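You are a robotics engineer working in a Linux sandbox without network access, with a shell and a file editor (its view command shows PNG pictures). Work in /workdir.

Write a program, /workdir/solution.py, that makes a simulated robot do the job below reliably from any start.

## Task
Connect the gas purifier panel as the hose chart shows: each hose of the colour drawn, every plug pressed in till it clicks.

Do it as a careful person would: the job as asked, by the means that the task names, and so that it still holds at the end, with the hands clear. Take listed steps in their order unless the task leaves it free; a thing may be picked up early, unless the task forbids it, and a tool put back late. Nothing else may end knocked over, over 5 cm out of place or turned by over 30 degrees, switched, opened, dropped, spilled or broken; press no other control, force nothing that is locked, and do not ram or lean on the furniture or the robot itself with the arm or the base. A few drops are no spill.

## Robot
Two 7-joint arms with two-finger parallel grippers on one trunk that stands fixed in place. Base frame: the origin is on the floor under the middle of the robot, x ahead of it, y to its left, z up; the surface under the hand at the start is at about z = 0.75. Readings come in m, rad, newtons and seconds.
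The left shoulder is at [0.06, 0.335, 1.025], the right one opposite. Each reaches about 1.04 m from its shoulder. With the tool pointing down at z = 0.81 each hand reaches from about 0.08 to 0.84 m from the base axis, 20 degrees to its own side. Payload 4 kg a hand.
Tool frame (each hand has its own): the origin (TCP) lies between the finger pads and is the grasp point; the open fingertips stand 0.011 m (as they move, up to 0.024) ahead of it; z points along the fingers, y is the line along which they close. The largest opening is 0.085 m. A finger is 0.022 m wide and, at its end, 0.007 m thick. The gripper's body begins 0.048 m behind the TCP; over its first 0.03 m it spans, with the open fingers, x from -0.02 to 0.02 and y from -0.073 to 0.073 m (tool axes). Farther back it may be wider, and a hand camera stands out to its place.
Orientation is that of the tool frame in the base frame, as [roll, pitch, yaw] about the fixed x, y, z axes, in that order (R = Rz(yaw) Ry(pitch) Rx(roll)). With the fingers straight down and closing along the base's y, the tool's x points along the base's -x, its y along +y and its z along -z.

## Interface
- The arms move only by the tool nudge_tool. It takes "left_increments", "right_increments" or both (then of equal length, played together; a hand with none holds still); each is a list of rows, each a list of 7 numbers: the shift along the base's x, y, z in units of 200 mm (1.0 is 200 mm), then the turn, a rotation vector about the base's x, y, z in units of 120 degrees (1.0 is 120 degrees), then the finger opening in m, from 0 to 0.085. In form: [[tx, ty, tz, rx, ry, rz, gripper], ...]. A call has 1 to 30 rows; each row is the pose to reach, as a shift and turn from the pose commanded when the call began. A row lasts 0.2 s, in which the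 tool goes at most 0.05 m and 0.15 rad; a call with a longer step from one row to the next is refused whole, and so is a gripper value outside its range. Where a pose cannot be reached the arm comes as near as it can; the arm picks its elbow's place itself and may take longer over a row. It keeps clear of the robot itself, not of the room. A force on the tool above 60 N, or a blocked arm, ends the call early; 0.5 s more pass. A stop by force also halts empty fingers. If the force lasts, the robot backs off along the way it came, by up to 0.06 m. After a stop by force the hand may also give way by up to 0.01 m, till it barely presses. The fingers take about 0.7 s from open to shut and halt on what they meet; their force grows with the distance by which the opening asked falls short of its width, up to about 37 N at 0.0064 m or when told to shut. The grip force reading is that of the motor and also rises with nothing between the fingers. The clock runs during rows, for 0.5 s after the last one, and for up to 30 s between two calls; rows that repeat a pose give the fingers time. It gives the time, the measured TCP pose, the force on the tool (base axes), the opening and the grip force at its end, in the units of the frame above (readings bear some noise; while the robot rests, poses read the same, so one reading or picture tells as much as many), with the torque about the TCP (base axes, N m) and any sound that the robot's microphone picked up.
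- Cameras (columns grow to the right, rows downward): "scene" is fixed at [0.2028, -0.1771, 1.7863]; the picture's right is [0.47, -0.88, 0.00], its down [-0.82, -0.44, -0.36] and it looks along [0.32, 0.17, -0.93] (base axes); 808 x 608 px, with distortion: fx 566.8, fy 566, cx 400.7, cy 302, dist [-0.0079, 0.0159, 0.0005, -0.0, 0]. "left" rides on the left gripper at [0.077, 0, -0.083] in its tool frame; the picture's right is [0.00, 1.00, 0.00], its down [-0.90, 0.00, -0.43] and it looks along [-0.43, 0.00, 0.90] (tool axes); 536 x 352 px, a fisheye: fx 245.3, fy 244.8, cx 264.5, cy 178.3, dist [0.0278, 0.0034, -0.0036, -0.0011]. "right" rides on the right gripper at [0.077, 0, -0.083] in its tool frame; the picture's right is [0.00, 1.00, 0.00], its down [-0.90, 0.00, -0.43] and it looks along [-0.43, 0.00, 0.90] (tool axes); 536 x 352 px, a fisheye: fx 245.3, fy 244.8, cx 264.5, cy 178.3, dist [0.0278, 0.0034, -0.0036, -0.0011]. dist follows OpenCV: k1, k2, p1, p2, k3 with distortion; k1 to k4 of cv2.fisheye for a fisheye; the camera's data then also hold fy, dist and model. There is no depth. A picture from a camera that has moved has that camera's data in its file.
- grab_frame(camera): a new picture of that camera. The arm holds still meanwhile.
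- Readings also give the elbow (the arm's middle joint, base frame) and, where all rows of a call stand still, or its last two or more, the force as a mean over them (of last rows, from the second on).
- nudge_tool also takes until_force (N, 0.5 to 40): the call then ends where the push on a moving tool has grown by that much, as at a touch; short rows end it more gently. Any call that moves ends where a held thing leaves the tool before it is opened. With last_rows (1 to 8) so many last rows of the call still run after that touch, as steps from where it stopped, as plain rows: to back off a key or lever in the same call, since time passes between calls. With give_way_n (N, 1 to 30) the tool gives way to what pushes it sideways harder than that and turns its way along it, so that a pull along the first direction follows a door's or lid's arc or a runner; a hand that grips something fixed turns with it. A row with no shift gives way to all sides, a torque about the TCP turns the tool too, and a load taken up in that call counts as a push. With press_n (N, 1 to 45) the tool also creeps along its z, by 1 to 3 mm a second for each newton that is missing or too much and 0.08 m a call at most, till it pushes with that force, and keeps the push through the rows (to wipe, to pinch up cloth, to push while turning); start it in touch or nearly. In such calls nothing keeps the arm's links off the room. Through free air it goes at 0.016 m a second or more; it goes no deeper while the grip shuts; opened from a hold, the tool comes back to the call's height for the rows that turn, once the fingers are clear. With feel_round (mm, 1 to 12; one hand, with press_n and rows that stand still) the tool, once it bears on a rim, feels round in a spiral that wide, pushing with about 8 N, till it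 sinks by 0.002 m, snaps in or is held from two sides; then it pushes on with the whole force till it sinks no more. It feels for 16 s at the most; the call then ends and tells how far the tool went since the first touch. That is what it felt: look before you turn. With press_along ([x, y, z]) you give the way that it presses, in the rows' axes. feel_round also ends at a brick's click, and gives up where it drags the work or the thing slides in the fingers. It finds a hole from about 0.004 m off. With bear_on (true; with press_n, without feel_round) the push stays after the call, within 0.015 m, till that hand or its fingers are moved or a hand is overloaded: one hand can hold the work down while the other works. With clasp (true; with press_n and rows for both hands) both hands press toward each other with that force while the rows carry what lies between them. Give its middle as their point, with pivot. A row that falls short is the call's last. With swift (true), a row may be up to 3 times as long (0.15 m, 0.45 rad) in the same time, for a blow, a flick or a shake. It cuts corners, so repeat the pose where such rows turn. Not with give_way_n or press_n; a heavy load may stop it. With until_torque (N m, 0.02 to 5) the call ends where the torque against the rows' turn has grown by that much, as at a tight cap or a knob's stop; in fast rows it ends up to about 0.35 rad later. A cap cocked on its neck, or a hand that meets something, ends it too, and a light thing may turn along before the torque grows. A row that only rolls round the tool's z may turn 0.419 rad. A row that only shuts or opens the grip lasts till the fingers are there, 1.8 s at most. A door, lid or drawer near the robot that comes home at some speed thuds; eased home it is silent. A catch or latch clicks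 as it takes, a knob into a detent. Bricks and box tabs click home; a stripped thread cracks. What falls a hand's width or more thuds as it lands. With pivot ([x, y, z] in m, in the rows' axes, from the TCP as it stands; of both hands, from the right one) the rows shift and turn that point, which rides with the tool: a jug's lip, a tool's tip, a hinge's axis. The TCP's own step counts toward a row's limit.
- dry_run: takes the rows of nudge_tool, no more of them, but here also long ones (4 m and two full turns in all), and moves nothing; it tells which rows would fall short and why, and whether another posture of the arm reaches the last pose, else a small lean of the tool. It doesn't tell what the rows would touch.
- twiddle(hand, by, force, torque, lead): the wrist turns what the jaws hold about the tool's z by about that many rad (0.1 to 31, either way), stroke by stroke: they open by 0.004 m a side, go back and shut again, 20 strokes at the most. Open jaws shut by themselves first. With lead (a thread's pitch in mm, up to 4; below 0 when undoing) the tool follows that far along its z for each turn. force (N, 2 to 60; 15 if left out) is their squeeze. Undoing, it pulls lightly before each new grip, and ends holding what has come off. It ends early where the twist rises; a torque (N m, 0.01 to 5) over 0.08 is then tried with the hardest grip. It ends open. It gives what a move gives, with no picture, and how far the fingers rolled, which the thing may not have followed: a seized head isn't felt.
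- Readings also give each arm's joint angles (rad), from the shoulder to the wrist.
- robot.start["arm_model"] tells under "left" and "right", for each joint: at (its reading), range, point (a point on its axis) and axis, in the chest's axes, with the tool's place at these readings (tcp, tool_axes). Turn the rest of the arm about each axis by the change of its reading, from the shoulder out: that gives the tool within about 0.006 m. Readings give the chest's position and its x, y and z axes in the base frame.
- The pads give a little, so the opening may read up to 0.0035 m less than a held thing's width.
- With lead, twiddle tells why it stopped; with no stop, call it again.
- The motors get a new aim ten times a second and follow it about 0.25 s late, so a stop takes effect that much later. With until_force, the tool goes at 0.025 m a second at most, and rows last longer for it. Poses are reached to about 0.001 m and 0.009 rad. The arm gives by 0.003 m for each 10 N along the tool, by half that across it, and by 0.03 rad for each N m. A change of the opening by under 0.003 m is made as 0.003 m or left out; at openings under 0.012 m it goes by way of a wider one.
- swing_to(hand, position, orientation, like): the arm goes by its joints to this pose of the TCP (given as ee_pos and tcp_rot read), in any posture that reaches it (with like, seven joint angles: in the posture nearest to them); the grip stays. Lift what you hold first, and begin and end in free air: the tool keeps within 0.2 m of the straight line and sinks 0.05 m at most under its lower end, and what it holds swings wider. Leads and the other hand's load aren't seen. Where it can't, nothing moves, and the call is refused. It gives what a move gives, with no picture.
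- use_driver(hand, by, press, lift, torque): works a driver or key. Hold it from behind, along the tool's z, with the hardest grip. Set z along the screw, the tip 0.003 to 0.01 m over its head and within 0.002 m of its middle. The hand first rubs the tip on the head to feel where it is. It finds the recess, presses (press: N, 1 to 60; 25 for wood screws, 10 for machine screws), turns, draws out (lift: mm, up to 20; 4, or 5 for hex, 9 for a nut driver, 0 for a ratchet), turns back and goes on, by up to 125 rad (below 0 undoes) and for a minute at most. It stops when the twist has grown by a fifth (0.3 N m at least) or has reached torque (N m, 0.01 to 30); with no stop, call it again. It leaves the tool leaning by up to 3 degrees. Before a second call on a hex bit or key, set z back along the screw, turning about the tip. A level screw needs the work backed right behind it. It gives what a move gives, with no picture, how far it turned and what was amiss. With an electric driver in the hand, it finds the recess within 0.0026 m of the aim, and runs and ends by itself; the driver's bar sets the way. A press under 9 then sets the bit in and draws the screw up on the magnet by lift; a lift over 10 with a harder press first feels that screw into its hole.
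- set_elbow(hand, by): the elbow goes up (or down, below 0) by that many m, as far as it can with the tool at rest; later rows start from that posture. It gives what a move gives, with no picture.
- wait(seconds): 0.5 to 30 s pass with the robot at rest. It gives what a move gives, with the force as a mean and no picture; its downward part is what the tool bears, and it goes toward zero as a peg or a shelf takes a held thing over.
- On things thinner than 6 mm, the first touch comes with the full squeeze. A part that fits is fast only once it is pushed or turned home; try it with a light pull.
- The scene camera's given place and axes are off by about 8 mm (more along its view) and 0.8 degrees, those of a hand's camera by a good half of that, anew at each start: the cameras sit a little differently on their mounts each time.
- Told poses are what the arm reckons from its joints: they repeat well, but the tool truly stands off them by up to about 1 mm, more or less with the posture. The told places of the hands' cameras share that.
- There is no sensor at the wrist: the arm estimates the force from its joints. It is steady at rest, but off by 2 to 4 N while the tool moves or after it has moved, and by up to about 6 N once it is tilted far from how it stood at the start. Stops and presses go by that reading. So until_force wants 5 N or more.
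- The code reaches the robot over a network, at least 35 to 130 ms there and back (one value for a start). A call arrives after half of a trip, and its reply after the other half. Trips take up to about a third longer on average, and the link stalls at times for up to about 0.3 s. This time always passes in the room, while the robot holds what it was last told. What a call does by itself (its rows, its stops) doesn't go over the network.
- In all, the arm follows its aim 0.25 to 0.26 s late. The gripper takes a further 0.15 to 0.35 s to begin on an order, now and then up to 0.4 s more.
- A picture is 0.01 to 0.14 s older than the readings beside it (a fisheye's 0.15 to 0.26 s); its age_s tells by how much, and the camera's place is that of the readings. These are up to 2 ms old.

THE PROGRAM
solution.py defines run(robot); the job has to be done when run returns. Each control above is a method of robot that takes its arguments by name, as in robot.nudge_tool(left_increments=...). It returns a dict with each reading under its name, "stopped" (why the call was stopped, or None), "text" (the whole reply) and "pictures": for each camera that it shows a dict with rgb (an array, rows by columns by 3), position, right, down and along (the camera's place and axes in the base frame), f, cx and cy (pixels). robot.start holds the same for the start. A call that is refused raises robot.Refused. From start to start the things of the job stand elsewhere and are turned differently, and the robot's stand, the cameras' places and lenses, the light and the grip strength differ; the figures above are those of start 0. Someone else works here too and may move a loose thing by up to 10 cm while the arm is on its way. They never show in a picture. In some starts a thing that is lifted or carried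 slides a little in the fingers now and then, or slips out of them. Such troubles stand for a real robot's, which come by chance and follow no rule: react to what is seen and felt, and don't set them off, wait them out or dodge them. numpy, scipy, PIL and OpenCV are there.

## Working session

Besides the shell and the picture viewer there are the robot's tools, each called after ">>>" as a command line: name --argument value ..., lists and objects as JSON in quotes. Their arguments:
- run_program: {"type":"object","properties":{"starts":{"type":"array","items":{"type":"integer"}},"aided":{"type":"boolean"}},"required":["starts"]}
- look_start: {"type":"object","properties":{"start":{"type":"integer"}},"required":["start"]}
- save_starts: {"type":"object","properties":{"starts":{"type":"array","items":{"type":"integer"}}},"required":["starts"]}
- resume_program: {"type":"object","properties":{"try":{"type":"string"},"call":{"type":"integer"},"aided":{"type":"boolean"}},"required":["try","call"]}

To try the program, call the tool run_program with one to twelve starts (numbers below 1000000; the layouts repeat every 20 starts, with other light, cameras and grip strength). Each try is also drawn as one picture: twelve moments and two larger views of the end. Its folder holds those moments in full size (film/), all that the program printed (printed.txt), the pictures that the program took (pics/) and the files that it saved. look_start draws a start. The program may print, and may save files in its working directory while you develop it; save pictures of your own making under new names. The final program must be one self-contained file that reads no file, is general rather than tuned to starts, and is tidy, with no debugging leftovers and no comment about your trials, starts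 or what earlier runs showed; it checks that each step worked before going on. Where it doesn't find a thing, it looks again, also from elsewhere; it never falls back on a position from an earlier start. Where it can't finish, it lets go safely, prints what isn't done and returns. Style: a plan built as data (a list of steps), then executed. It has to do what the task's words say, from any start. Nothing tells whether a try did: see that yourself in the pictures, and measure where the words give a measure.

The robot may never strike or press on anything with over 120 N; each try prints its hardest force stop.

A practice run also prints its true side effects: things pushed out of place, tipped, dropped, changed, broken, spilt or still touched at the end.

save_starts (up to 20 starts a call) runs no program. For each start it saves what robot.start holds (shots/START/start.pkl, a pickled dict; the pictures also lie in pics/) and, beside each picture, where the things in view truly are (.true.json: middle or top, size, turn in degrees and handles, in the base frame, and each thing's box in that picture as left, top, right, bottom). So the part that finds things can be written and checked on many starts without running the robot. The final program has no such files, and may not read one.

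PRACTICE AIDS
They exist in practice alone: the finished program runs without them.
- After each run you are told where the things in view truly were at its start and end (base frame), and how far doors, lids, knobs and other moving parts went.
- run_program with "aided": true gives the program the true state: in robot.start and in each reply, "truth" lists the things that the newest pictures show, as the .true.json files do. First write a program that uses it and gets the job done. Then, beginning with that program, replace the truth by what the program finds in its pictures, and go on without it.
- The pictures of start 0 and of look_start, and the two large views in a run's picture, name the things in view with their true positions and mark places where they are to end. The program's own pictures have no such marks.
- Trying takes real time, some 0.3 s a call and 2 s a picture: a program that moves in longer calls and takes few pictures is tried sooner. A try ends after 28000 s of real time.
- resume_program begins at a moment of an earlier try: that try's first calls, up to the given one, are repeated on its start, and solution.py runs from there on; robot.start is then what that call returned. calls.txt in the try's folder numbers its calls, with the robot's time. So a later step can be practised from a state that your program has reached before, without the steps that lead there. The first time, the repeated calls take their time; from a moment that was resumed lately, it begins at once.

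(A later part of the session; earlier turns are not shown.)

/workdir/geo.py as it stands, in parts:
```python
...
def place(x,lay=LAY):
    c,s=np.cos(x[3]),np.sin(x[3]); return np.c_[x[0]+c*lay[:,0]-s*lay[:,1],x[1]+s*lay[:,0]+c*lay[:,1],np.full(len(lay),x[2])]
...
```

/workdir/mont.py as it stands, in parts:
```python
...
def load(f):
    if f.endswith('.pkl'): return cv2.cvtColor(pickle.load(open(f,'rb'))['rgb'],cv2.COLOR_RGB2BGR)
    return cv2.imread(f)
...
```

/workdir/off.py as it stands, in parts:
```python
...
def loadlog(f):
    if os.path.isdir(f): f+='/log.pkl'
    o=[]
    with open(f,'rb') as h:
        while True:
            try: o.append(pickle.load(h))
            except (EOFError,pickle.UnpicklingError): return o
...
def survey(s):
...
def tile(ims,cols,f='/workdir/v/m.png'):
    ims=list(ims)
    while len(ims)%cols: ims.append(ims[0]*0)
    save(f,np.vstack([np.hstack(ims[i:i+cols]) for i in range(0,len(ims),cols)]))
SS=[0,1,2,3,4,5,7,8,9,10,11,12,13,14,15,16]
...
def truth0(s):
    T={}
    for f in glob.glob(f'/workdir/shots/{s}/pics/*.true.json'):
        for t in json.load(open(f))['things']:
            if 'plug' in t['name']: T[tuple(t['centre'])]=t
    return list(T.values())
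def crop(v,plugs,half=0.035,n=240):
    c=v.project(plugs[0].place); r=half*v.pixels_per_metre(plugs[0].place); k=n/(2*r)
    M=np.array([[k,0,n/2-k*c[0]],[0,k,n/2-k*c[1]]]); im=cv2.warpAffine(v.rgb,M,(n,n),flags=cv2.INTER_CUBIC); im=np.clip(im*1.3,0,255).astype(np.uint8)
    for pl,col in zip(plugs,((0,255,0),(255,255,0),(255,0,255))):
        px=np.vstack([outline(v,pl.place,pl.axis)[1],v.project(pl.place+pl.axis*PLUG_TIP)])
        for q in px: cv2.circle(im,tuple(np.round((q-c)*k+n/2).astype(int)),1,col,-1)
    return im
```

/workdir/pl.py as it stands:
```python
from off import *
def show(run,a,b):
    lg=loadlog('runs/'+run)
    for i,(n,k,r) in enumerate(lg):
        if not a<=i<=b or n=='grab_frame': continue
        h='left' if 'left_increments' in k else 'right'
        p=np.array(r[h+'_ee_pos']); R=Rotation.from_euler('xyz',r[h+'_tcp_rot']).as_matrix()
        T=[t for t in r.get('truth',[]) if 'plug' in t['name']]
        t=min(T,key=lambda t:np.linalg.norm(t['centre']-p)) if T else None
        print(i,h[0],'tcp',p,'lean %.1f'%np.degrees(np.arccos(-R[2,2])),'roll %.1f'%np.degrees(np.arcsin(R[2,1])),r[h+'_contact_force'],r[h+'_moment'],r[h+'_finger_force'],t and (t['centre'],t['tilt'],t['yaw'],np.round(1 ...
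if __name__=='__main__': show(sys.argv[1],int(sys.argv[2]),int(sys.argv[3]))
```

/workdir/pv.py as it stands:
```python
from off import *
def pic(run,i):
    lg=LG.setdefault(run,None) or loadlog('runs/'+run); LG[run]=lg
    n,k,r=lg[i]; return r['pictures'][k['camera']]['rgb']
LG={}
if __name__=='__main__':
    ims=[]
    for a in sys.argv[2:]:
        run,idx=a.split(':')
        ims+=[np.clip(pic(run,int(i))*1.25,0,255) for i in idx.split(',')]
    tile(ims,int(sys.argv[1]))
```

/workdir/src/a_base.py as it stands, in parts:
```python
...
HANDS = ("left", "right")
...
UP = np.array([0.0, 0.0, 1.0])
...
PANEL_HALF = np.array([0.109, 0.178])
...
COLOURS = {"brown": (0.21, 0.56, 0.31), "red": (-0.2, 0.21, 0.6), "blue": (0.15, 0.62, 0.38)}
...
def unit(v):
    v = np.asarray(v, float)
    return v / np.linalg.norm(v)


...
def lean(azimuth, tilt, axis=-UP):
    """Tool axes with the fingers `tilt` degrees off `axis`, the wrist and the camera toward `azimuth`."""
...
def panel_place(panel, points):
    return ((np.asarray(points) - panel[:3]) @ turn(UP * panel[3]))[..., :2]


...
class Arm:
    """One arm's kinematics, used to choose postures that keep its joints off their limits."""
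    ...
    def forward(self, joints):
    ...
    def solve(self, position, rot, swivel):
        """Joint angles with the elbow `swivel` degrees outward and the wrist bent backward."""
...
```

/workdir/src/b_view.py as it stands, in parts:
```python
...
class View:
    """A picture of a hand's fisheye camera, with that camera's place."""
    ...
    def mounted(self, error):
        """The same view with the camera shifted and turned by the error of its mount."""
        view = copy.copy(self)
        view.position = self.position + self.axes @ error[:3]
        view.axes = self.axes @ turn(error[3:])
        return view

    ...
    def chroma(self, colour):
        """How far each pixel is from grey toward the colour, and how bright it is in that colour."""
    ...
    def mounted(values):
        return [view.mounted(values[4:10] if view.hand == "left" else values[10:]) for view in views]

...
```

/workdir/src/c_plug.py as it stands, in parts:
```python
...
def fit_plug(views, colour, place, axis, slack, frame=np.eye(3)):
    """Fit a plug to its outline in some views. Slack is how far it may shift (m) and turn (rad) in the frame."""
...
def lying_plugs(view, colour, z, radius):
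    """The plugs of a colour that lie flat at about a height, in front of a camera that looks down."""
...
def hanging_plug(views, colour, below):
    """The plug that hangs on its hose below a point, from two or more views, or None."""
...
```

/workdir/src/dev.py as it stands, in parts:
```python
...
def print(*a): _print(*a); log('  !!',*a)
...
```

View /workdir/v/m.png

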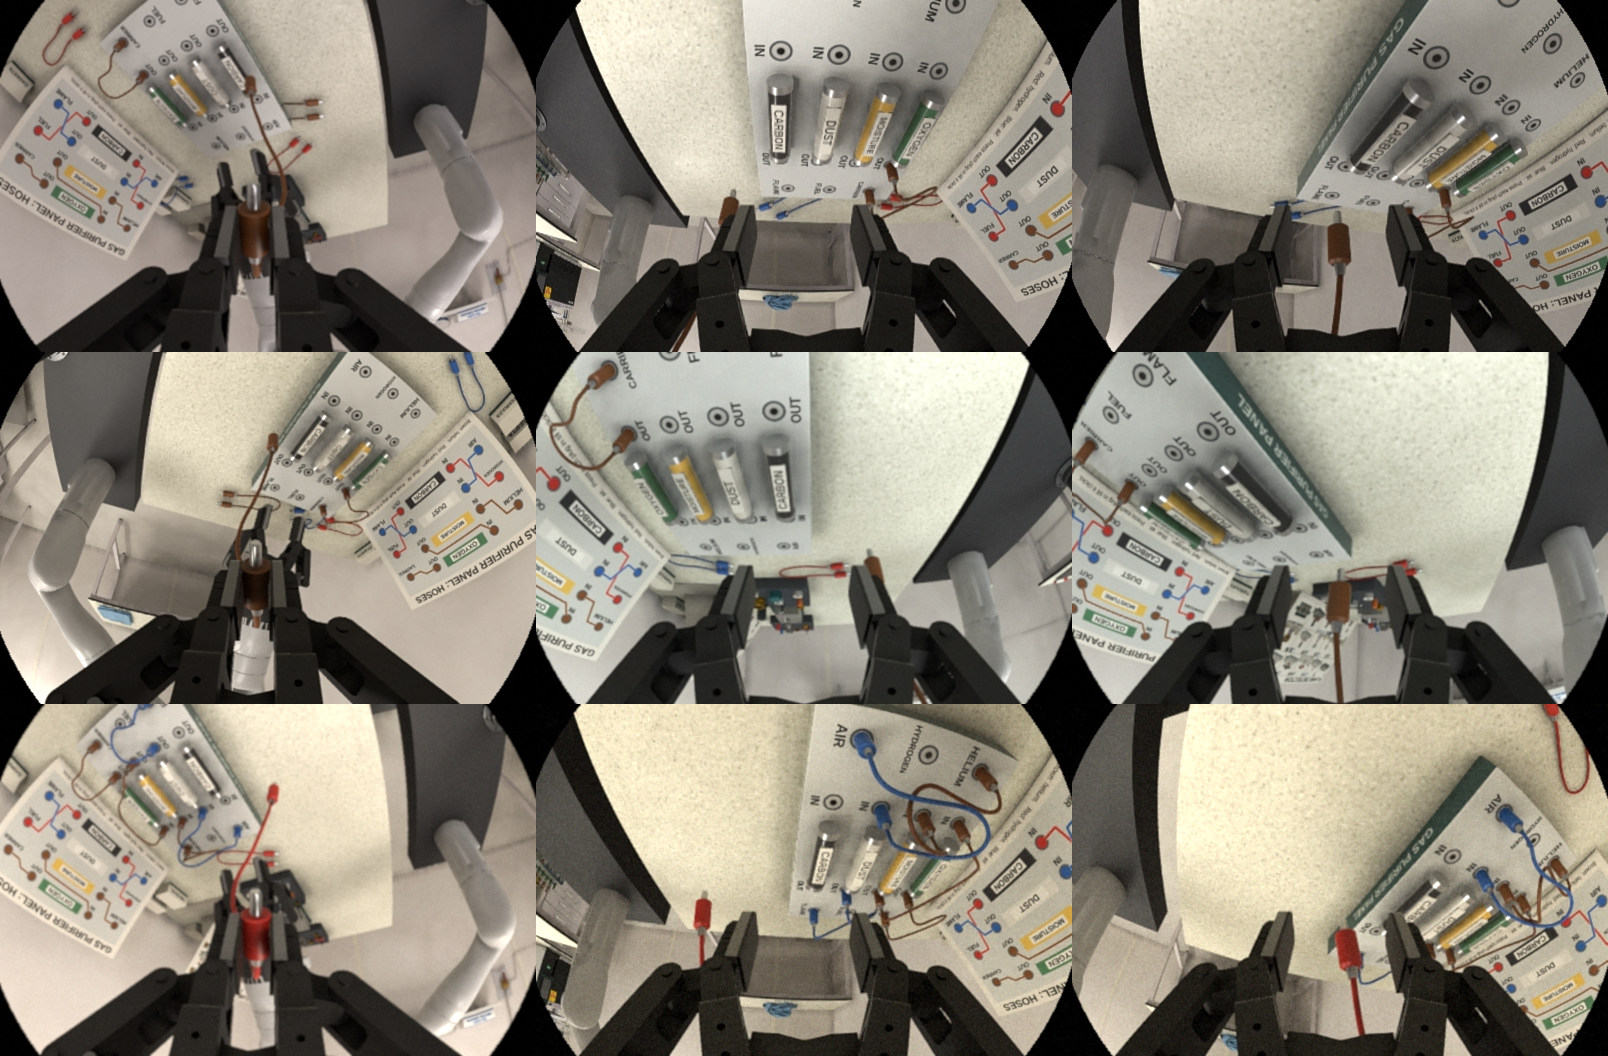

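```bash
cd /workdir && cat > post.py <<'EOF'
from off import *
def swivel(arm,q):
    at,tool,pts,ax=arm.forward(np.array(q)); line=unit(pts[5]-arm.shoulder); e=pts[3]-arm.shoulder; e=unit(e-line*(e@line)); u=unit(UP-line*line[2])
    return np.degrees(np.arctan2(np.cross(u,e)@(-line*arm.side),u@e))
if __name__=='__main__':
    lg=loadlog('runs/'+sys.argv[1]); st=lg[0][2]
    if 'arm_model' not in st: st=pickle.load(open('shots/0/start.pkl','rb'))
    arms={h:Arm(h,st) for h in HANDS}; t0=0
    for i,(n,k,r) in enumerate(lg):
        if n!='nudge_tool' or not int(sys.argv[2])<=i<=int(sys.argv[3]): continue
        s=''
        for h in HANDS:
            if h+'_increments' in k:
                q=r[h+'_joint angles']; R=Rotation.from_euler('xyz',r[h+'_tcp_rot']).as_matrix()
                s+=f" {h[0]} {np.round(r[h+'_ee_pos'],2)} az{np.degrees(np.arctan2(R[1,0],R[0,0])):.0f} ln{np.degrees(np.arccos(-R[2,2])):.0f} sw{swivel(arms[h],q):.0f} q{np.round(q,1).tolist()}"
        print(i,len(k.get('left_increments') or k.get('right_increments')),s)
    print(arms['left'].range.T)
EOF
python3 post.py 021_start6 14 66
```

```text
15 12  l [0.44 0.2  1.02] az150 ln20 sw38 q[-0.9, 0.5, -1.7, 2.0, -2.5, -1.0, -0.4] r [ 0.69 -0.36  0.87] az-173 ln0 sw54 q[-0.4, 1.1, -1.0, 1.0, -2.2, -1.4, -0.3]
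17 2  r [ 0.69 -0.36  0.83] az-176 ln0 sw54 q[-0.4, 1.2, -1.0, 1.0, -2.2, -1.4, -0.4]
18 4  r [ 0.69 -0.36  0.78] az-176 ln0 sw54 q[-0.4, 1.2, -1.0, 1.0, -2.2, -1.3, -0.4]
19 1  r [ 0.69 -0.36  0.78] az-176 ln0 sw54 q[-0.4, 1.2, -1.0, 1.0, -2.2, -1.3, -0.4]
20 19  r [ 0.4  -0.36  1.14] az-130 ln25 sw75 q[-1.5, 0.8, -2.1, 1.7, -2.6, -1.4, 0.3]
21 11  l [0.45 0.07 0.96] az95 ln30 sw69 q[-0.6, 1.0, -1.6, 1.9, -2.3, -1.0, 0.2] r [ 0.35 -0.08  1.14] az-115 ln28 sw43 q[-1.0, 0.5, -2.1, 1.8, -2.7, -1.1, 0.0]
25 8  l [0.36 0.04 0.91] az132 ln47 sw49 q[-0.6, 0.8, -1.3, 2.3, -1.9, -0.1, -0.6]
27 4  l [ 0.38 -0.    0.92] az119 ln34 sw45 q[-0.4, 0.7, -1.3, 2.2, -2.0, -0.4, -0.6]
28 1  l [ 0.38 -0.    0.92] az119 ln34 sw44 q[-0.3, 0.7, -1.3, 2.2, -2.0, -0.4, -0.6]
29 5  l [0.35 0.03 1.11] az115 ln28 sw52 q[-0.6, 0.6, -2.0, 1.8, -2.5, -1.1, -0.3] r [ 0.37 -0.1   0.96] az-115 ln30 sw39 q[-0.8, 0.5, -1.6, 2.2, -2.5, -0.5, -0.0]
30 1  r [ 0.37 -0.1   0.96] az-115 ln30 sw39 q[-0.8, 0.5, -1.6, 2.2, -2.5, -0.5, -0.0]
31 2  r [ 0.35 -0.17  0.98] az-115 ln30 sw51 q[-1.2, 0.7, -1.9, 2.3, -2.5, -0.7, 0.1]
32 6  l [0.35 0.03 1.11] az115 ln28 sw52 q[-0.6, 0.6, -2.0, 1.8, -2.5, -1.1, -0.3] r [ 0.45 -0.09  0.96] az-95 ln30 sw62 q[-0.6, 0.9, -1.5, 1.9, -2.4, -0.9, 0.4]
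36 8  r [ 0.37 -0.06  0.91] az-127 ln38 sw53 q[-0.6, 0.9, -1.4, 2.2, -2.5, -0.4, -0.0]
38 4  r [ 0.38 -0.02  0.91] az-123 ln32 sw47 q[-0.4, 0.8, -1.3, 2.1, -2.5, -0.5, -0.1]
39 1  r [ 0.38 -0.02  0.91] az-123 ln32 sw47 q[-0.4, 0.8, -1.3, 2.1, -2.5, -0.5, -0.1]
40 18  l [ 0.62 -0.1   0.85] az160 ln30 sw35 q[0.4, 1.0, -0.7, 1.4, -1.9, -0.8, -1.2] r [ 0.63 -0.26  0.88] az-110 ln35 sw71 q[-0.8, 1.2, -1.4, 1.5, -2.3, -0.9, 0.7]
42 1  l [ 0.62 -0.1   0.84] az160 ln30 sw35 q[0.4, 1.0, -0.7, 1.4, -1.8, -0.8, -1.3]
43 5  l [ 0.62 -0.1   0.82] az160 ln32 sw33 q[0.4, 1.0, -0.7, 1.4, -1.8, -0.7, -1.4]
44 1  l [ 0.62 -0.1   0.82] az160 ln32 sw33 q[0.4, 1.0, -0.7, 1.4, -1.8, -0.7, -1.4]
45 6  l [ 0.56 -0.08  0.89] az160 ln32 sw30 q[0.4, 0.8, -0.7, 1.6, -1.9, -0.8, -1.4]
46 4  l [0.54 0.   0.98] az160 ln32 sw29 q[0.1, 0.6, -0.9, 1.7, -2.1, -0.8, -1.2]
47 8  r [ 0.61 -0.18  0.85] az-140 ln30 sw27 q[-0.3, 0.7, -0.7, 1.9, -2.4, -0.3, -0.1]
49 1  r [ 0.61 -0.18  0.84] az-140 ln30 sw26 q[-0.3, 0.8, -0.6, 1.9, -2.4, -0.2, -0.1]
50 5  r [ 0.61 -0.18  0.82] az-140 ln31 sw23 q[-0.3, 0.8, -0.6, 1.9, -2.4, -0.1, -0.1]
51 1  r [ 0.61 -0.18  0.82] az-140 ln31 sw23 q[-0.3, 0.8, -0.6, 1.9, -2.4, -0.1, -0.1]
52 6  r [ 0.56 -0.22  0.89] az-139 ln31 sw30 q[-0.6, 0.6, -0.9, 2.0, -2.4, -0.3, -0.0]
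53 3  r [ 0.53 -0.28  0.98] az-139 ln31 sw39 q[-1.1, 0.6, -1.3, 2.0, -2.6, -0.6, 0.2]
54 13  l [0.41 0.21 0.86] az-149 ln0 sw26 q[-0.3, 0.6, -0.8, 2.0, -2.6, -0.8, -1.5] r [ 0.44 -0.24  1.02] az-150 ln20 sw27 q[-1.1, 0.4, -1.6, 2.0, -2.7, -0.9, -0.1]
56 2  l [0.41 0.21 0.82] az-150 ln0 sw26 q[-0.2, 0.6, -0.8, 2.0, -2.5, -0.7, -1.5]
57 4  l [0.41 0.21 0.77] az-150 ln0 sw24 q[-0.1, 0.7, -0.6, 2.1, -2.4, -0.6, -1.6]
58 1  l [0.41 0.21 0.77] az-150 ln0 sw24 q[-0.1, 0.7, -0.6, 2.1, -2.4, -0.6, -1.6]
59 16  l [0.4  0.21 1.14] az130 ln25 sw56 q[-1.2, 0.6, -2.1, 1.8, -2.6, -1.3, -0.0]
60 10  l [0.35 0.06 1.14] az115 ln28 sw41 q[-0.9, 0.5, -2.0, 1.7, -2.7, -1.1, -0.0] r [ 0.45 -0.09  0.96] az-95 ln30 sw59 q[-0.6, 0.9, -1.5, 1.9, -2.4, -0.8, 0.4]
64 7  r [ 0.37 -0.05  0.92] az-116 ln34 sw27 q[-0.4, 0.5, -1.1, 2.3, -2.4, -0.2, -0.1]
66 4  r [ 0.39 -0.02  0.92] az-115 ln32 sw26 q[-0.2, 0.5, -1.0, 2.2, -2.4, -0.2, -0.2]
[[-3.0543 -2.1991 -3.0543  0.0349 -3.0543 -2.042  -3.0543]
 [ 3.0543  2.1991  3.0543  2.5307  3.0543  2.042   3.0543]]
```

```bash
cd /workdir && cat > t.py <<'EOF'
from off import *
st=pickle.load(open('shots/0/start.pkl','rb')); arm=Arm('left',st)
for x,z in ((0.38,0.92),(0.44,0.92),(0.38,1.0),(0.44,1.0),(0.44,1.05),(0.52,1.05)):
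  for az,tilt in ((115,35),(115,42),(90,42),(140,42)):
    print(x,z,az,tilt,[ (sw,None if q is None else round(q[5],2)) for sw in (20,40,60,75,90,105) for q in [arm.solve(np.array([x,0.0,z]),lean(az,tilt),sw)]])
EOF
python3 t.py | sed 's/np.float64//g'
```

```text
0.38 0.92 115 35 [(20, (-0.09)), (40, (-0.39)), (60, (-0.74)), (75, (-0.99)), (90, (-1.25)), (105, (-1.51))]
0.38 0.92 115 42 [(20, (-0.14)), (40, (-0.33)), (60, (-0.66)), (75, (-0.91)), (90, (-1.17)), (105, (-1.42))]
0.38 0.92 90 42 [(20, (-0.43)), (40, (-0.27)), (60, (-0.45)), (75, (-0.67)), (90, (-0.91)), (105, (-1.16))]
0.38 0.92 140 42 [(20, (-0.52)), (40, (-0.84)), (60, (-1.17)), (75, (-1.42)), (90, (-1.68)), (105, (-1.93))]
0.44 0.92 115 35 [(20, (-0.17)), (40, (-0.37)), (60, (-0.69)), (75, (-0.94)), (90, (-1.19)), (105, (-1.44))]
0.44 0.92 115 42 [(20, (-0.11)), (40, (-0.23)), (60, (-0.57)), (75, (-0.83)), (90, (-1.08)), (105, (-1.33))]
0.44 0.92 90 42 [(20, (-0.53)), (40, (-0.4)), (60, (-0.52)), (75, (-0.71)), (90, (-0.93)), (105, (-1.17))]
0.44 0.92 140 42 [(20, (-0.4)), (40, (-0.71)), (60, (-1.04)), (75, (-1.29)), (90, (-1.53)), (105, (-1.78))]
0.38 1.0 115 35 [(20, (-0.38)), (40, (-0.54)), (60, (-0.82)), (75, (-1.06)), (90, (-1.3)), (105, (-1.55))]
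0.38 1.0 115 42 [(20, (-0.18)), (40, (-0.36)), (60, (-0.68)), (75, (-0.93)), (90, (-1.19)), (105, (-1.44))]
0.38 1.0 90 42 [(20, (-0.61)), (40, (-0.51)), (60, (-0.61)), (75, (-0.78)), (90, (-0.99)), (105, (-1.22))]
0.38 1.0 140 42 [(20, (-0.47)), (40, (-0.81)), (60, (-1.16)), (75, (-1.41)), (90, (-1.67)), (105, (-1.93))]
0.44 1.0 115 35 [(20, (-0.43)), (40, (-0.55)), (60, (-0.8)), (75, (-1.03)), (90, (-1.26)), (105, (-1.5))]
0.44 1.0 115 42 [(20, (-0.27)), (40, (-0.35)), (60, (-0.64)), (75, (-0.88)), (90, (-1.13)), (105, (-1.38))]
0.44 1.0 90 42 [(20, (-0.7)), (40, (-0.61)), (60, (-0.69)), (75, (-0.84)), (90, (-1.03)), (105, (-1.24))]
0.44 1.0 140 42 [(20, (-0.37)), (40, (-0.7)), (60, (-1.04)), (75, (-1.29)), (90, (-1.55)), (105, (-1.8))]
0.44 1.05 115 35 [(20, (-0.6)), (40, (-0.68)), (60, (-0.89)), (75, (-1.09)), (90, (-1.31)), (105, (-1.54))]
0.44 1.05 115 42 [(20, (-0.42)), (40, (-0.48)), (60, (-0.72)), (75, (-0.94)), (90, (-1.17)), (105, (-1.41))]
0.44 1.05 90 42 [(20, (-0.83)), (40, (-0.74)), (60, (-0.8)), (75, (-0.93)), (90, (-1.1)), (105, (-1.29))]
0.44 1.05 140 42 [(20, (-0.45)), (40, (-0.75)), (60, (-1.07)), (75, (-1.32)), (90, (-1.57)), (105, (-1.82))]
0.52 1.05 115 35 [(20, (-0.68)), (40, (-0.74)), (60, (-0.91)), (75, (-1.09)), (90, (-1.29)), (105, (-1.5))]
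0.52 1.05 115 42 [(20, (-0.53)), (40, (-0.54)), (60, (-0.73)), (75, (-0.92)), (90, (-1.14)), (105, (-1.36))]
0.52 1.05 90 42 [(20, (-0.95)), (40, (-0.88)), (60, (-0.93)), (75, (-1.03)), (90, (-1.17)), (105, (-1.34))]
0.52 1.05 140 42 [(20, (-0.4)), (40, (-0.66)), (60, (-0.96)), (75, (-1.2)), (90, (-1.44)), (105, (-1.67))]
```

```bash
cd /workdir && cat >> off.py <<'EOF'

def state(run,call):
    c=max(int(f.split('_')[-1][:-4]) for f in glob.glob(f'/workdir/runs/{run}/state_*.pkl') if int(f.split('_')[-1][:-4])<=call)
    return pickle.load(open(f'/workdir/runs/{run}/state_{c}.pkl','rb'))[1]
_LG={}
def getlog(run):
    if run not in _LG: _LG[run]=loadlog('/workdir/runs/'+run)
    return _LG[run]
def getview(run,i,base=0):
    n,k,r=getlog(run)[i]; h=k['camera']; st=state(run,10000)['rig']
    return View(r['pictures'][h],h,st['white'][h]).mounted(st['mount'][h])
EOF
python3 pl.py 021_start3 230 237; cat > t.py <<'EOF'
from off import *
run='021_start3'
vs=[getview(run,i) for i in (232,233,235)]
p=hanging_plug(vs[:2],'red',np.array([0.413,-0.107,1.145])); print(p)
q=fit_plug(vs,'red',p.place,p.axis,[0.005]*3+[0.2]*3); print(q)
print([getlog(run)[i][2]['pictures'][getlog(run)[i][1]['camera']].get('age_s') for i in (232,233,235)])
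tile([crop(v,[p,q],n=320) for v in vs]+[np.dstack([cv2.resize(vs[2].chroma('red')[0][180:300,215:335],(320,320))]*3)*2],4)
EOF
python3 t.py
```

```text
230 l tcp [0.5123 0.0434 0.9592] lean 29.8 roll -0.1 [0.4, -0.3, -0.5] [-0.2, -0.02, -0.04] 0.0 ([0.444, -0.067, 0.902], 13, 180.0, [-62.1, -77.2, 101.6])  {}
231 r tcp [ 0.4128 -0.1066  1.1447] lean 28.1 roll -0.2 [0.6, 0.5, -1.5] [-0.01, -0.04, -0.09] 43.3 ([0.415, -0.101, 1.128], 63, -26.0, [2.6, 0.4, 17.6])  {'seconds': 6}
234 l tcp [0.4116 0.0021 0.9294] lean 20.2 roll 0.1 [0.2, -0.8, 0.7] [-0.08, 0.2, -0.07] 0.1 ([0.436, -0.036, 0.901], 8, 179.0, [-32.2, 6.0, 42.2])  {}
236 l tcp [ 0.4275 -0.0354  0.9246] lean 16.8 roll 11.9 [0.3, -2.1, -0.7] [0.23, 0.13, -0.02] 0.0 ([0.437, -0.036, 0.901], 8, 179.0, [0.7, 3.3, 25.2])  {}
237 l tcp [ 0.4275 -0.0353  0.9244] lean 16.7 roll 11.8 [0.3, -2.1, -0.8] [0.23, 0.13, -0.02] 42.9 ([0.434, -0.037, 0.897], 7, 173.0, [1.6, -0.5, 28.2])  {}
Plug(place=array([ 0.4304, -0.0379,  0.9045]), axis=array([-0.0668,  0.155 , -0.9857]), match=array([1.   , 0.881]))
Plug(place=array([ 0.4318, -0.0352,  0.9052]), axis=array([ 0.0415,  0.3568, -0.9333]), match=array([0.7857, 0.7857, 0.381 ]))
[0.183, 0.187, 0.191]
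```

View /workdir/v/m.png

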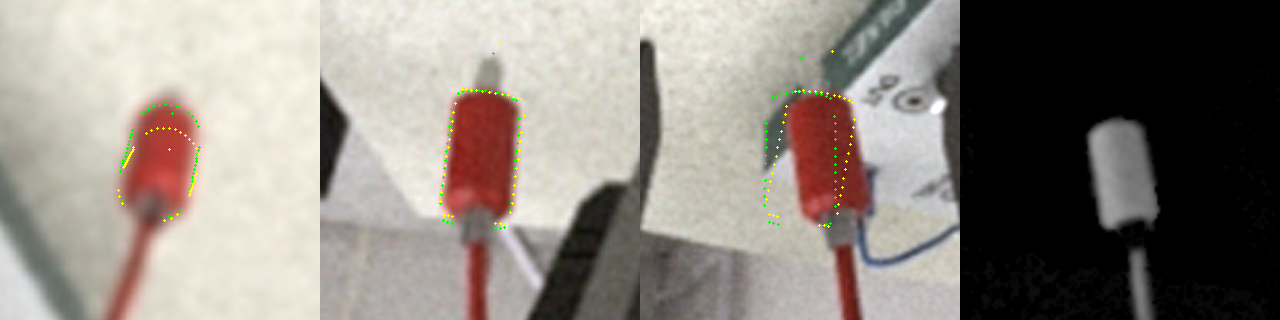

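```bash
cd /workdir && ls runs/021_start3/film; grep -n "grab_frame" runs/021_start3/trace.txt | awk '{print $2,$3,$NF,$(NF-1)}' | tr '\n' ' ' | cut -c1-1500; grep -B1 '## hover' runs/021_start3/trace.txt | grep grab | awk '{print $1}' | tr -d '[' | tr '\n' ','
```

```text
00_0s.png
01_41s.png
02_70s.png
03_88s.png
04_111s.png
05_146s.png
06_186s.png
07_244s.png
08_305s.png
09_362s.png
10_454s.png
11_556s.png
[4 grab_frame ] left [5 grab_frame ] right [7 grab_frame ] left [8 grab_frame ] right [10 grab_frame ] left [11 grab_frame ] right [13 grab_frame ] left [14 grab_frame ] right [16 grab_frame ] right [23 grab_frame ] right [24 grab_frame ] left [26 grab_frame ] left [34 grab_frame ] left [35 grab_frame ] right [37 grab_frame ] right [41 grab_frame ] left [48 grab_frame ] right [55 grab_frame ] right [62 grab_frame ] right [63 grab_frame ] left [65 grab_frame ] left [73 grab_frame ] left [74 grab_frame ] right [76 grab_frame ] right [80 grab_frame ] left [87 grab_frame ] right [94 grab_frame ] left [101 grab_frame ] left [102 grab_frame ] right [104 grab_frame ] right [111 grab_frame ] left [112 grab_frame ] right [114 grab_frame ] right [122 grab_frame ] right [123 grab_frame ] left [125 grab_frame ] left [129 grab_frame ] right [139 grab_frame ] left [146 grab_frame ] left [153 grab_frame ] left [154 grab_frame ] right [156 grab_frame ] right [164 grab_frame ] right [165 grab_frame ] left [167 grab_frame ] left [171 grab_frame ] right [179 grab_frame ] left [186 grab_frame ] right [193 grab_frame ] right [194 grab_frame ] left [196 grab_frame ] left [204 grab_frame ] left [205 grab_frame ] right [207 grab_frame ] right [211 grab_frame ] left [218 grab_frame ] right [225 grab_frame ] right [232 grab_frame ] right [233 grab_frame ] left [235 grab_frame ] left [243 grab_frame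 ] left [244 grab_frame ] right [246 grab_frame ] right [250 grab_frame ] left [260 grab_frame ] left [27
41,48,80,87,129,139,171,179,211,218,250,260,270,
```

```bash
cd /workdir && python3 pv.py 3 021_start3:$(grep -B1 '## hover' runs/021_start3/trace.txt | grep grab | awk '{print $1}' | tr -d '[' | head -12 | paste -sd,)
```

```text
(no output)
```

View /workdir/v/m.png

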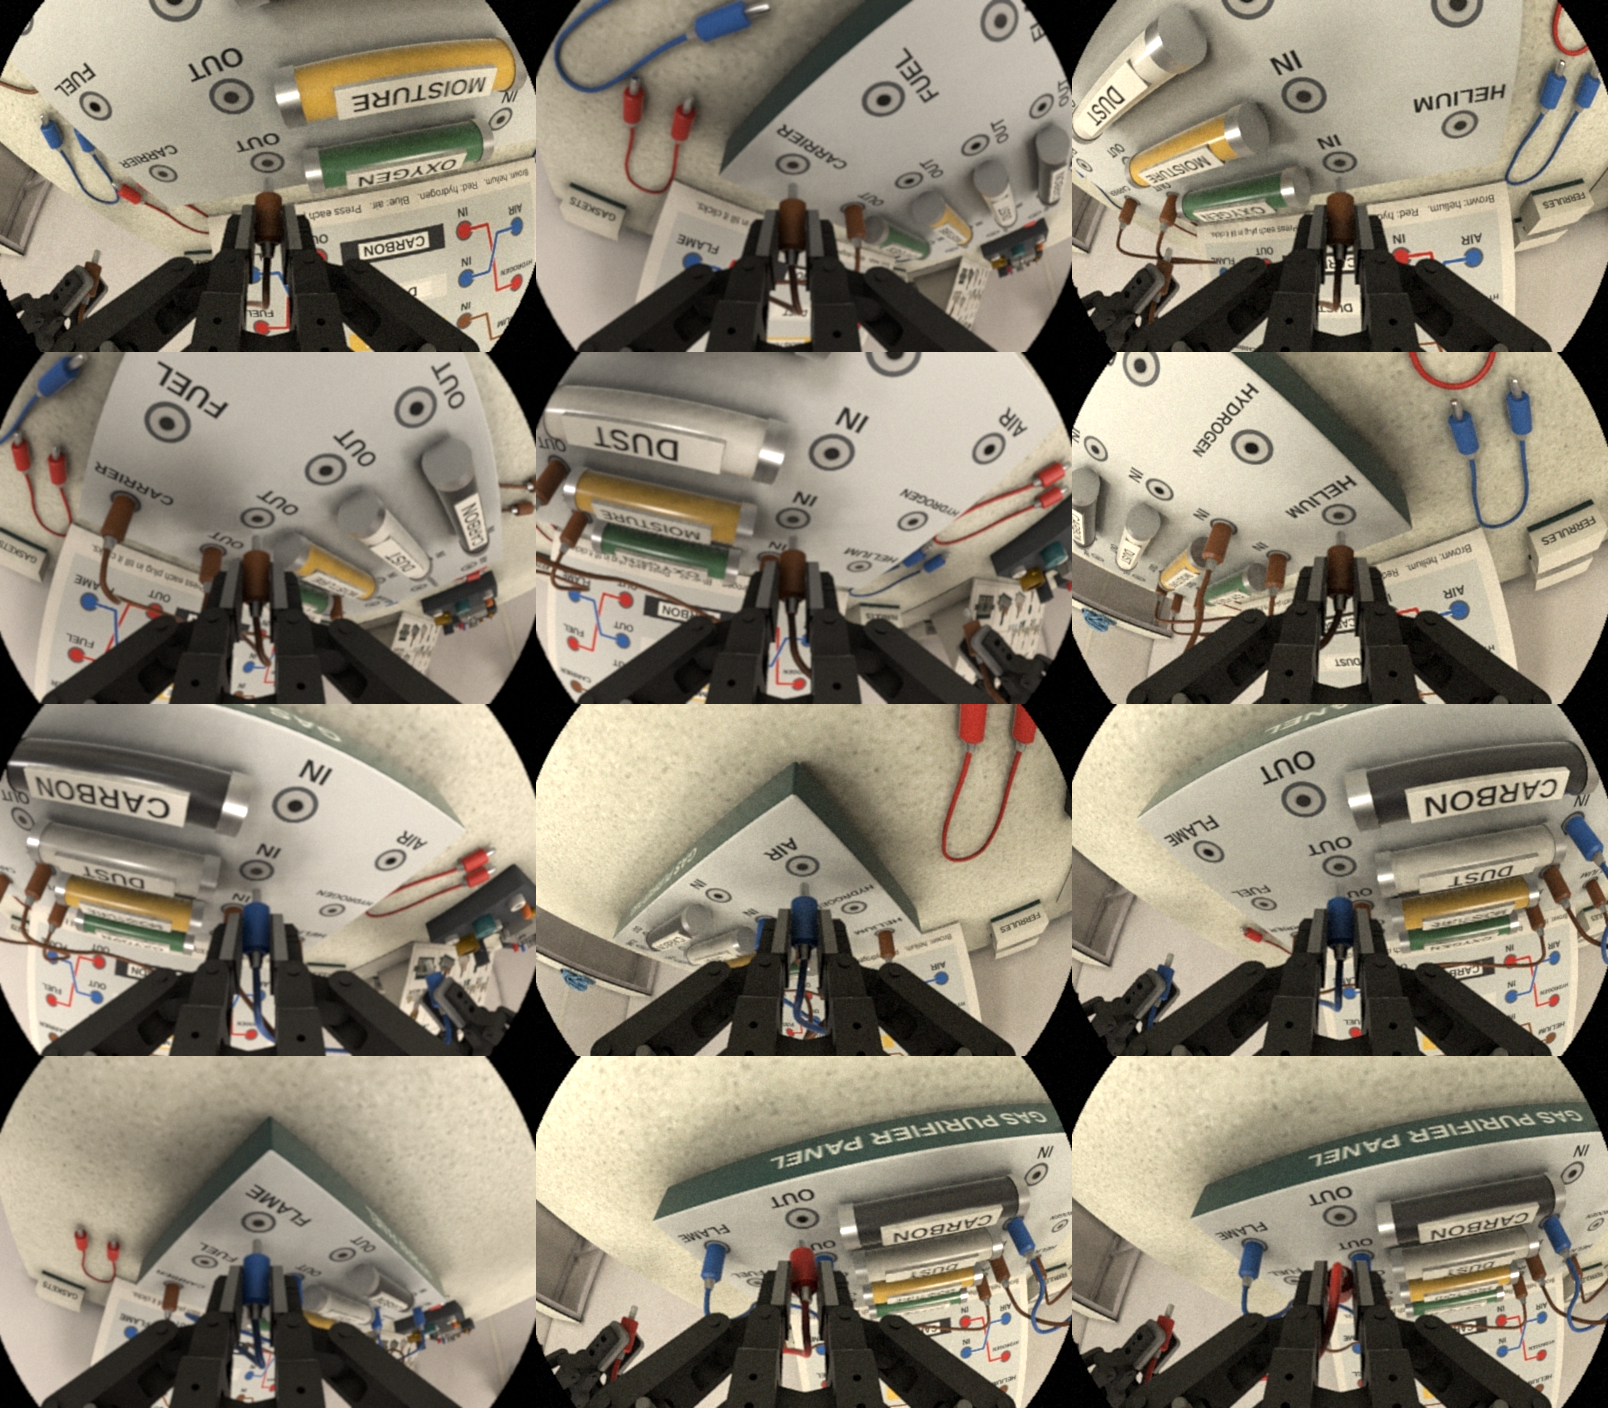

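```bash
cd /workdir && cat > t.py <<'EOF'
from off import *
import re
for run in ['021_start0','021_start2','021_start3','021_start6','019_start6','019_start3']:
    lg=getlog(run); L=open(f'runs/{run}/trace.txt').read().split('\n'); col=None
    for a,b in zip(L,L[1:]):
        m=re.search(r"connect \['(\w+)'",a)
        if m: col=m[1]
        if '## hover' in b:
            i=int(a.split()[0][1:]); v=getview(run,i); r=lg[i-1][2]; h=v.hand
            p=np.array(r[h+'_ee_pos']); R=Rotation.from_euler('xyz',r[h+'_tcp_rot']).as_matrix()
            m=re.search(r'inhand (\[.*?\]) ([\d.]+)',b); pl=np.array(eval(m[1]))/1000; an=np.radians(float(m[2])); ax=np.array([np.sin(an),0,np.cos(an)])
            F=R@np.column_stack([np.cross([0,1,0],ax),[0,1,0],ax])
            out=''
            for sl in ([0.001,0.001,0.006,0.03,0.03,0.01],[0.004,0.001,0.006,0.03,0.05,0.01]):
                q=fit_plug([v],col,p+R@pl,R@ax,sl,F); out+=f" | {np.round(1000*F.T@(q.place-p-R@pl),1)} m{q.match[0]:.2f}"
            e=re.search(r'ERR (\[.*?\]) ang ([\d.]+)',b)
            print(run,i,col,out,'| true',e and (np.round(-F.T@eval(e[1]),1),e[2]))
EOF
python3 t.py
cat > t2.py <<'EOF'
from off import *
for s in SS:
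    vs,panel=survey(s); T=truth0(s)
    for c in COLOURS:
        for v in vs[:4]:
            for p in lying_plugs(v,c,0.7575,0.24):
                a,b=panel_place(panel,p.place); gap=np.linalg.norm(np.maximum(abs(np.array([a,b]))-PANEL_HALF,0))
                if gap<0.005: continue
                d=min([np.linalg.norm(np.array(t['centre'])-p.place) for t in T if c in t['name']]+[1])
                if (d>0.012 and c!='blue') or p.match[0]<0.8 or (a>0.09 and abs(b)<0.21):
                    o=[round(float(fit_plug([w],c,p.place,p.axis,[0.001]*3+[0.03]*3).match[0]),2) for w in vs if w is not v]
                    print(s,c,p.place[:2].round(3),f'a {a:.3f} b {b:.3f} m {p.match[0]:.2f} d {d:.3f}',o)
EOF
python3 t2.py
```

```text
021_start0 41 brown  | [-2.   0.   0.9] m0.69 | [-8.1  0.3  4.7] m0.79 | true (array([ 1.3, -0.3,  1. ]), '1.0')
021_start0 48 brown  | [-3.9 -0.4  0.9] m0.83 | [-10.5  -0.3   4.9] m0.88 | true (array([-1.2,  0.2,  0.1]), '0.8')
021_start0 80 brown  | [-3.3 -0.1  1.8] m0.69 | [-6.8 -0.1  3.9] m0.81 | true (array([0.2, 0.2, 0.6]), '0.1')
021_start0 87 brown  | [-2.8 -0.3  1. ] m0.93 | [-4.6 -0.3  2. ] m0.90 | true (array([1. , 0.1, 0. ]), '1.0')
021_start0 119 brown  | [-3.  -0.   0.9] m0.86 | [-11.9   0.2   6.4] m0.93 | true (array([-0.6,  0.2, -0.4]), '1.9')
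021_start0 126 brown  | [-2.4 -0.   1.6] m0.76 | [-8.9 -0.2  5.7] m0.69 | true (array([0.1, 0.1, 1.3]), '2.0')
021_start2 41 brown  | [-1.9  0.2 -0.2] m0.52 | [-11.2   0.4   5.6] m0.60 | true (array([-0.1,  1.5, -1.5]), '0.9')
021_start2 48 brown  | [-2.  -0.5  0.8] m0.81 | [-10.3  -0.9   5.9] m0.90 | true (array([-0.6, -0.1, -0.2]), '1.0')
021_start3 41 brown  | [-2.8  0.   2.8] m0.81 | [-6.1  0.1  4.8] m0.83 | true (array([0.6, 0.3, 1.3]), '1.0')
021_start3 48 brown  | [-4.3 -0.4  1.9] m0.81 | [-8.  -0.5  3.8] m0.93 | true (array([ 0.3,  0.5, -0.3]), '1.8')
021_start3 80 brown  | [-2.   0.5  2.1] m0.81 | [-5.3  0.5  4.2] m0.76 | true (array([ 2.2, -0.1, -0.2]), '2.8')
021_start3 87 brown  | [-3.6 -0.1  0.6] m0.76 | [-9.3 -0.3  3.8] m0.79 | true (array([-0.2,  0.2, -0.6]), '1.9')
021_start3 129 brown  | [-4.   0.1  2.3] m0.74 | [-10.3  -0.1   5.9] m0.86 | true (array([-2.2, -0.1,  2.4]), '3.0')
021_start3 139 brown  | [-3.2  0.3  3.3] m0.71 | [-8.5  0.3  6.6] m0.86 | true (array([0.2, 0.4, 1.4]), '0.8')
021_start3 171 blue  | [-5.3  0.3  2.8] m0.88 | [-9.2  0.2  4.8] m0.98 | true None
021_start3 179 blue  | [-3.9  0.6  3.5] m0.81 | [-9.2  0.5  6.9] m0.86 | true None
021_start3 211 blue  | [-3.4  0.4  1.7] m0.62 | [-12.5   0.7   7.3] m0.86 | true None
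021_start3 218 blue  | [-4.8 -0.1  3. ] m0.90 | [-10.2  -0.3   6. ] m0.98 | true None
021_start3 250 red  | [-1.5 -0.1  1.3] m0.64 | [-13.3  -0.1   9. ] m0.81 | true (array([-6. , -0.1,  5.2]), '16.9')
021_start3 260 red  | [-0.9  0.4  0.3] m0.24 | [-30.6   1.3   8.1] m0.64 | true (array([-10.9,   0.5,  -3.3]), '84.0')
021_start3 270 red  | [-3.2  2.2  0.2] m0.29 | [-19.4   2.6   6.7] m0.60 | true (array([-10.9,   0.1,  -4.1]), '89.0')
021_start6 41 brown  | [-2.5  0.2  1.3] m0.76 | [-5.9 -0.   3.2] m0.83 | true (array([-0.3, -0.6,  0.9]), '1.9')
021_start6 48 brown  | [-3.6 -0.1  1.7] m0.88 | [-7.6 -0.2  3.8] m0.90 | true (array([0.4, 0.2, 1.4]), '0.7')
019_start6 41 brown  | [-0.  -0.2  0.9] m0.60 | [ 2.3 -0.1 -0.3] m0.62 | true (array([ 6.9,  0.3, -1.4]), '3.7')
019_start6 46 brown  | [ 0.2 -0.1  0.3] m0.57 | [ 1.  -0.2 -0. ] m0.60 | true (array([ 7.3,  0.2, -1.7]), '5.0')
019_start6 51 brown  | [-0.  -0.2  0.5] m0.52 | [ 0.7 -0.2  0.2] m0.55 | true (array([ 6.9,  0.1, -1.5]), '5.0')
019_start3 41 brown  | [-2.2  0.5  1.8] m0.60 | [-4.   0.7  2.5] m0.67 | true (array([1.1, 0. , 0.9]), '7.0')
019_start3 51 brown  | [-1.4  0.9  1.4] m0.67 | [-3.7  1.1  2.6] m0.69 | true (array([ 2.2,  0.6, -0.4]), '0.7')
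019_start3 61 brown  | [-2.4  1.5  2.3] m0.69 | [-4.2  1.4  3.2] m0.71 | true (array([3. , 0.2, 0.5]), '3.0')
0 brown [0.537 0.239] a -0.069 b 0.206 m 0.71 d 0.011 [0.71, 0.0, 0.0, 0.0, 0.0, 0.38, 0.0]
0 red [ 0.764 -0.168] a 0.184 b -0.186 m 1.00 d 0.002 [0.57, 1.0, 1.0, 0.98, 1.0, 1.0, 1.0]
0 blue [0.936 0.178] a 0.333 b 0.171 m 0.69 d 1.000 [0.0, 0.0, 0.0, 0.0, 0.0, 0.0, 0.0]
0 blue [ 0.925 -0.106] a 0.341 b -0.114 m 0.71 d 1.000 [0.0, 0.0, 0.0, 0.0, 0.0, 0.0, 0.0]
1 red [0.79  0.101] a 0.199 b 0.073 m 0.81 d 0.357 [0.0, 0.0, 0.0, 0.0, 0.0, 0.0, 0.0]
1 red [0.945 0.153] a 0.352 b 0.130 m 0.71 d 0.482 [0.0, 0.0, 0.0, 0.0, 0.0, 0.38, 0.0]
1 red [ 0.785 -0.013] a 0.197 b -0.041 m 0.81 d 0.254 [0.0, 0.0, 0.0, 0.0, 0.0, 0.0, 0.0]
1 red [ 0.932 -0.065] a 0.345 b -0.088 m 0.67 d 0.327 [0.0, 0.05, 0.0, 0.0, 0.0, 0.0, 0.43]
1 blue [0.883 0.04 ] a 0.293 b 0.015 m 0.64 d 1.000 [0.0, 0.0, 0.54, 0.0, 0.0, 0.0, 0.0]
1 blue [ 0.797 -0.1  ] a 0.212 b -0.128 m 0.74 d 1.000 [0.0, 0.0, 0.0, 0.0, 0.0, 0.0, 0.0]
1 blue [0.879 0.042] a 0.289 b 0.016 m 0.81 d 1.000 [0.0, 0.0, 0.33, 0.0, 0.0, 0.0, 0.0]Traceback (most recent call last):
  File "/workdir/t2.py", line 3, in <module>
    vs,panel=survey(s); T=truth0(s)
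             ~~~~~~^^^
  File "/workdir/off.py", line 20, in survey
    if not os.path.exists(c): pickle.dump(calibrate(vs,find_panel(v0)[0]),open(c,'wb'))
                                          ~~~~~~~~~^^^^^^^^^^^^^^^^^^^^^^
  File "/workdir/src/b_view.py", line 126, in calibrate
    raise Trouble("the panel's sockets are not to be seen")
Trouble: the panel's sockets are not to be seen
```

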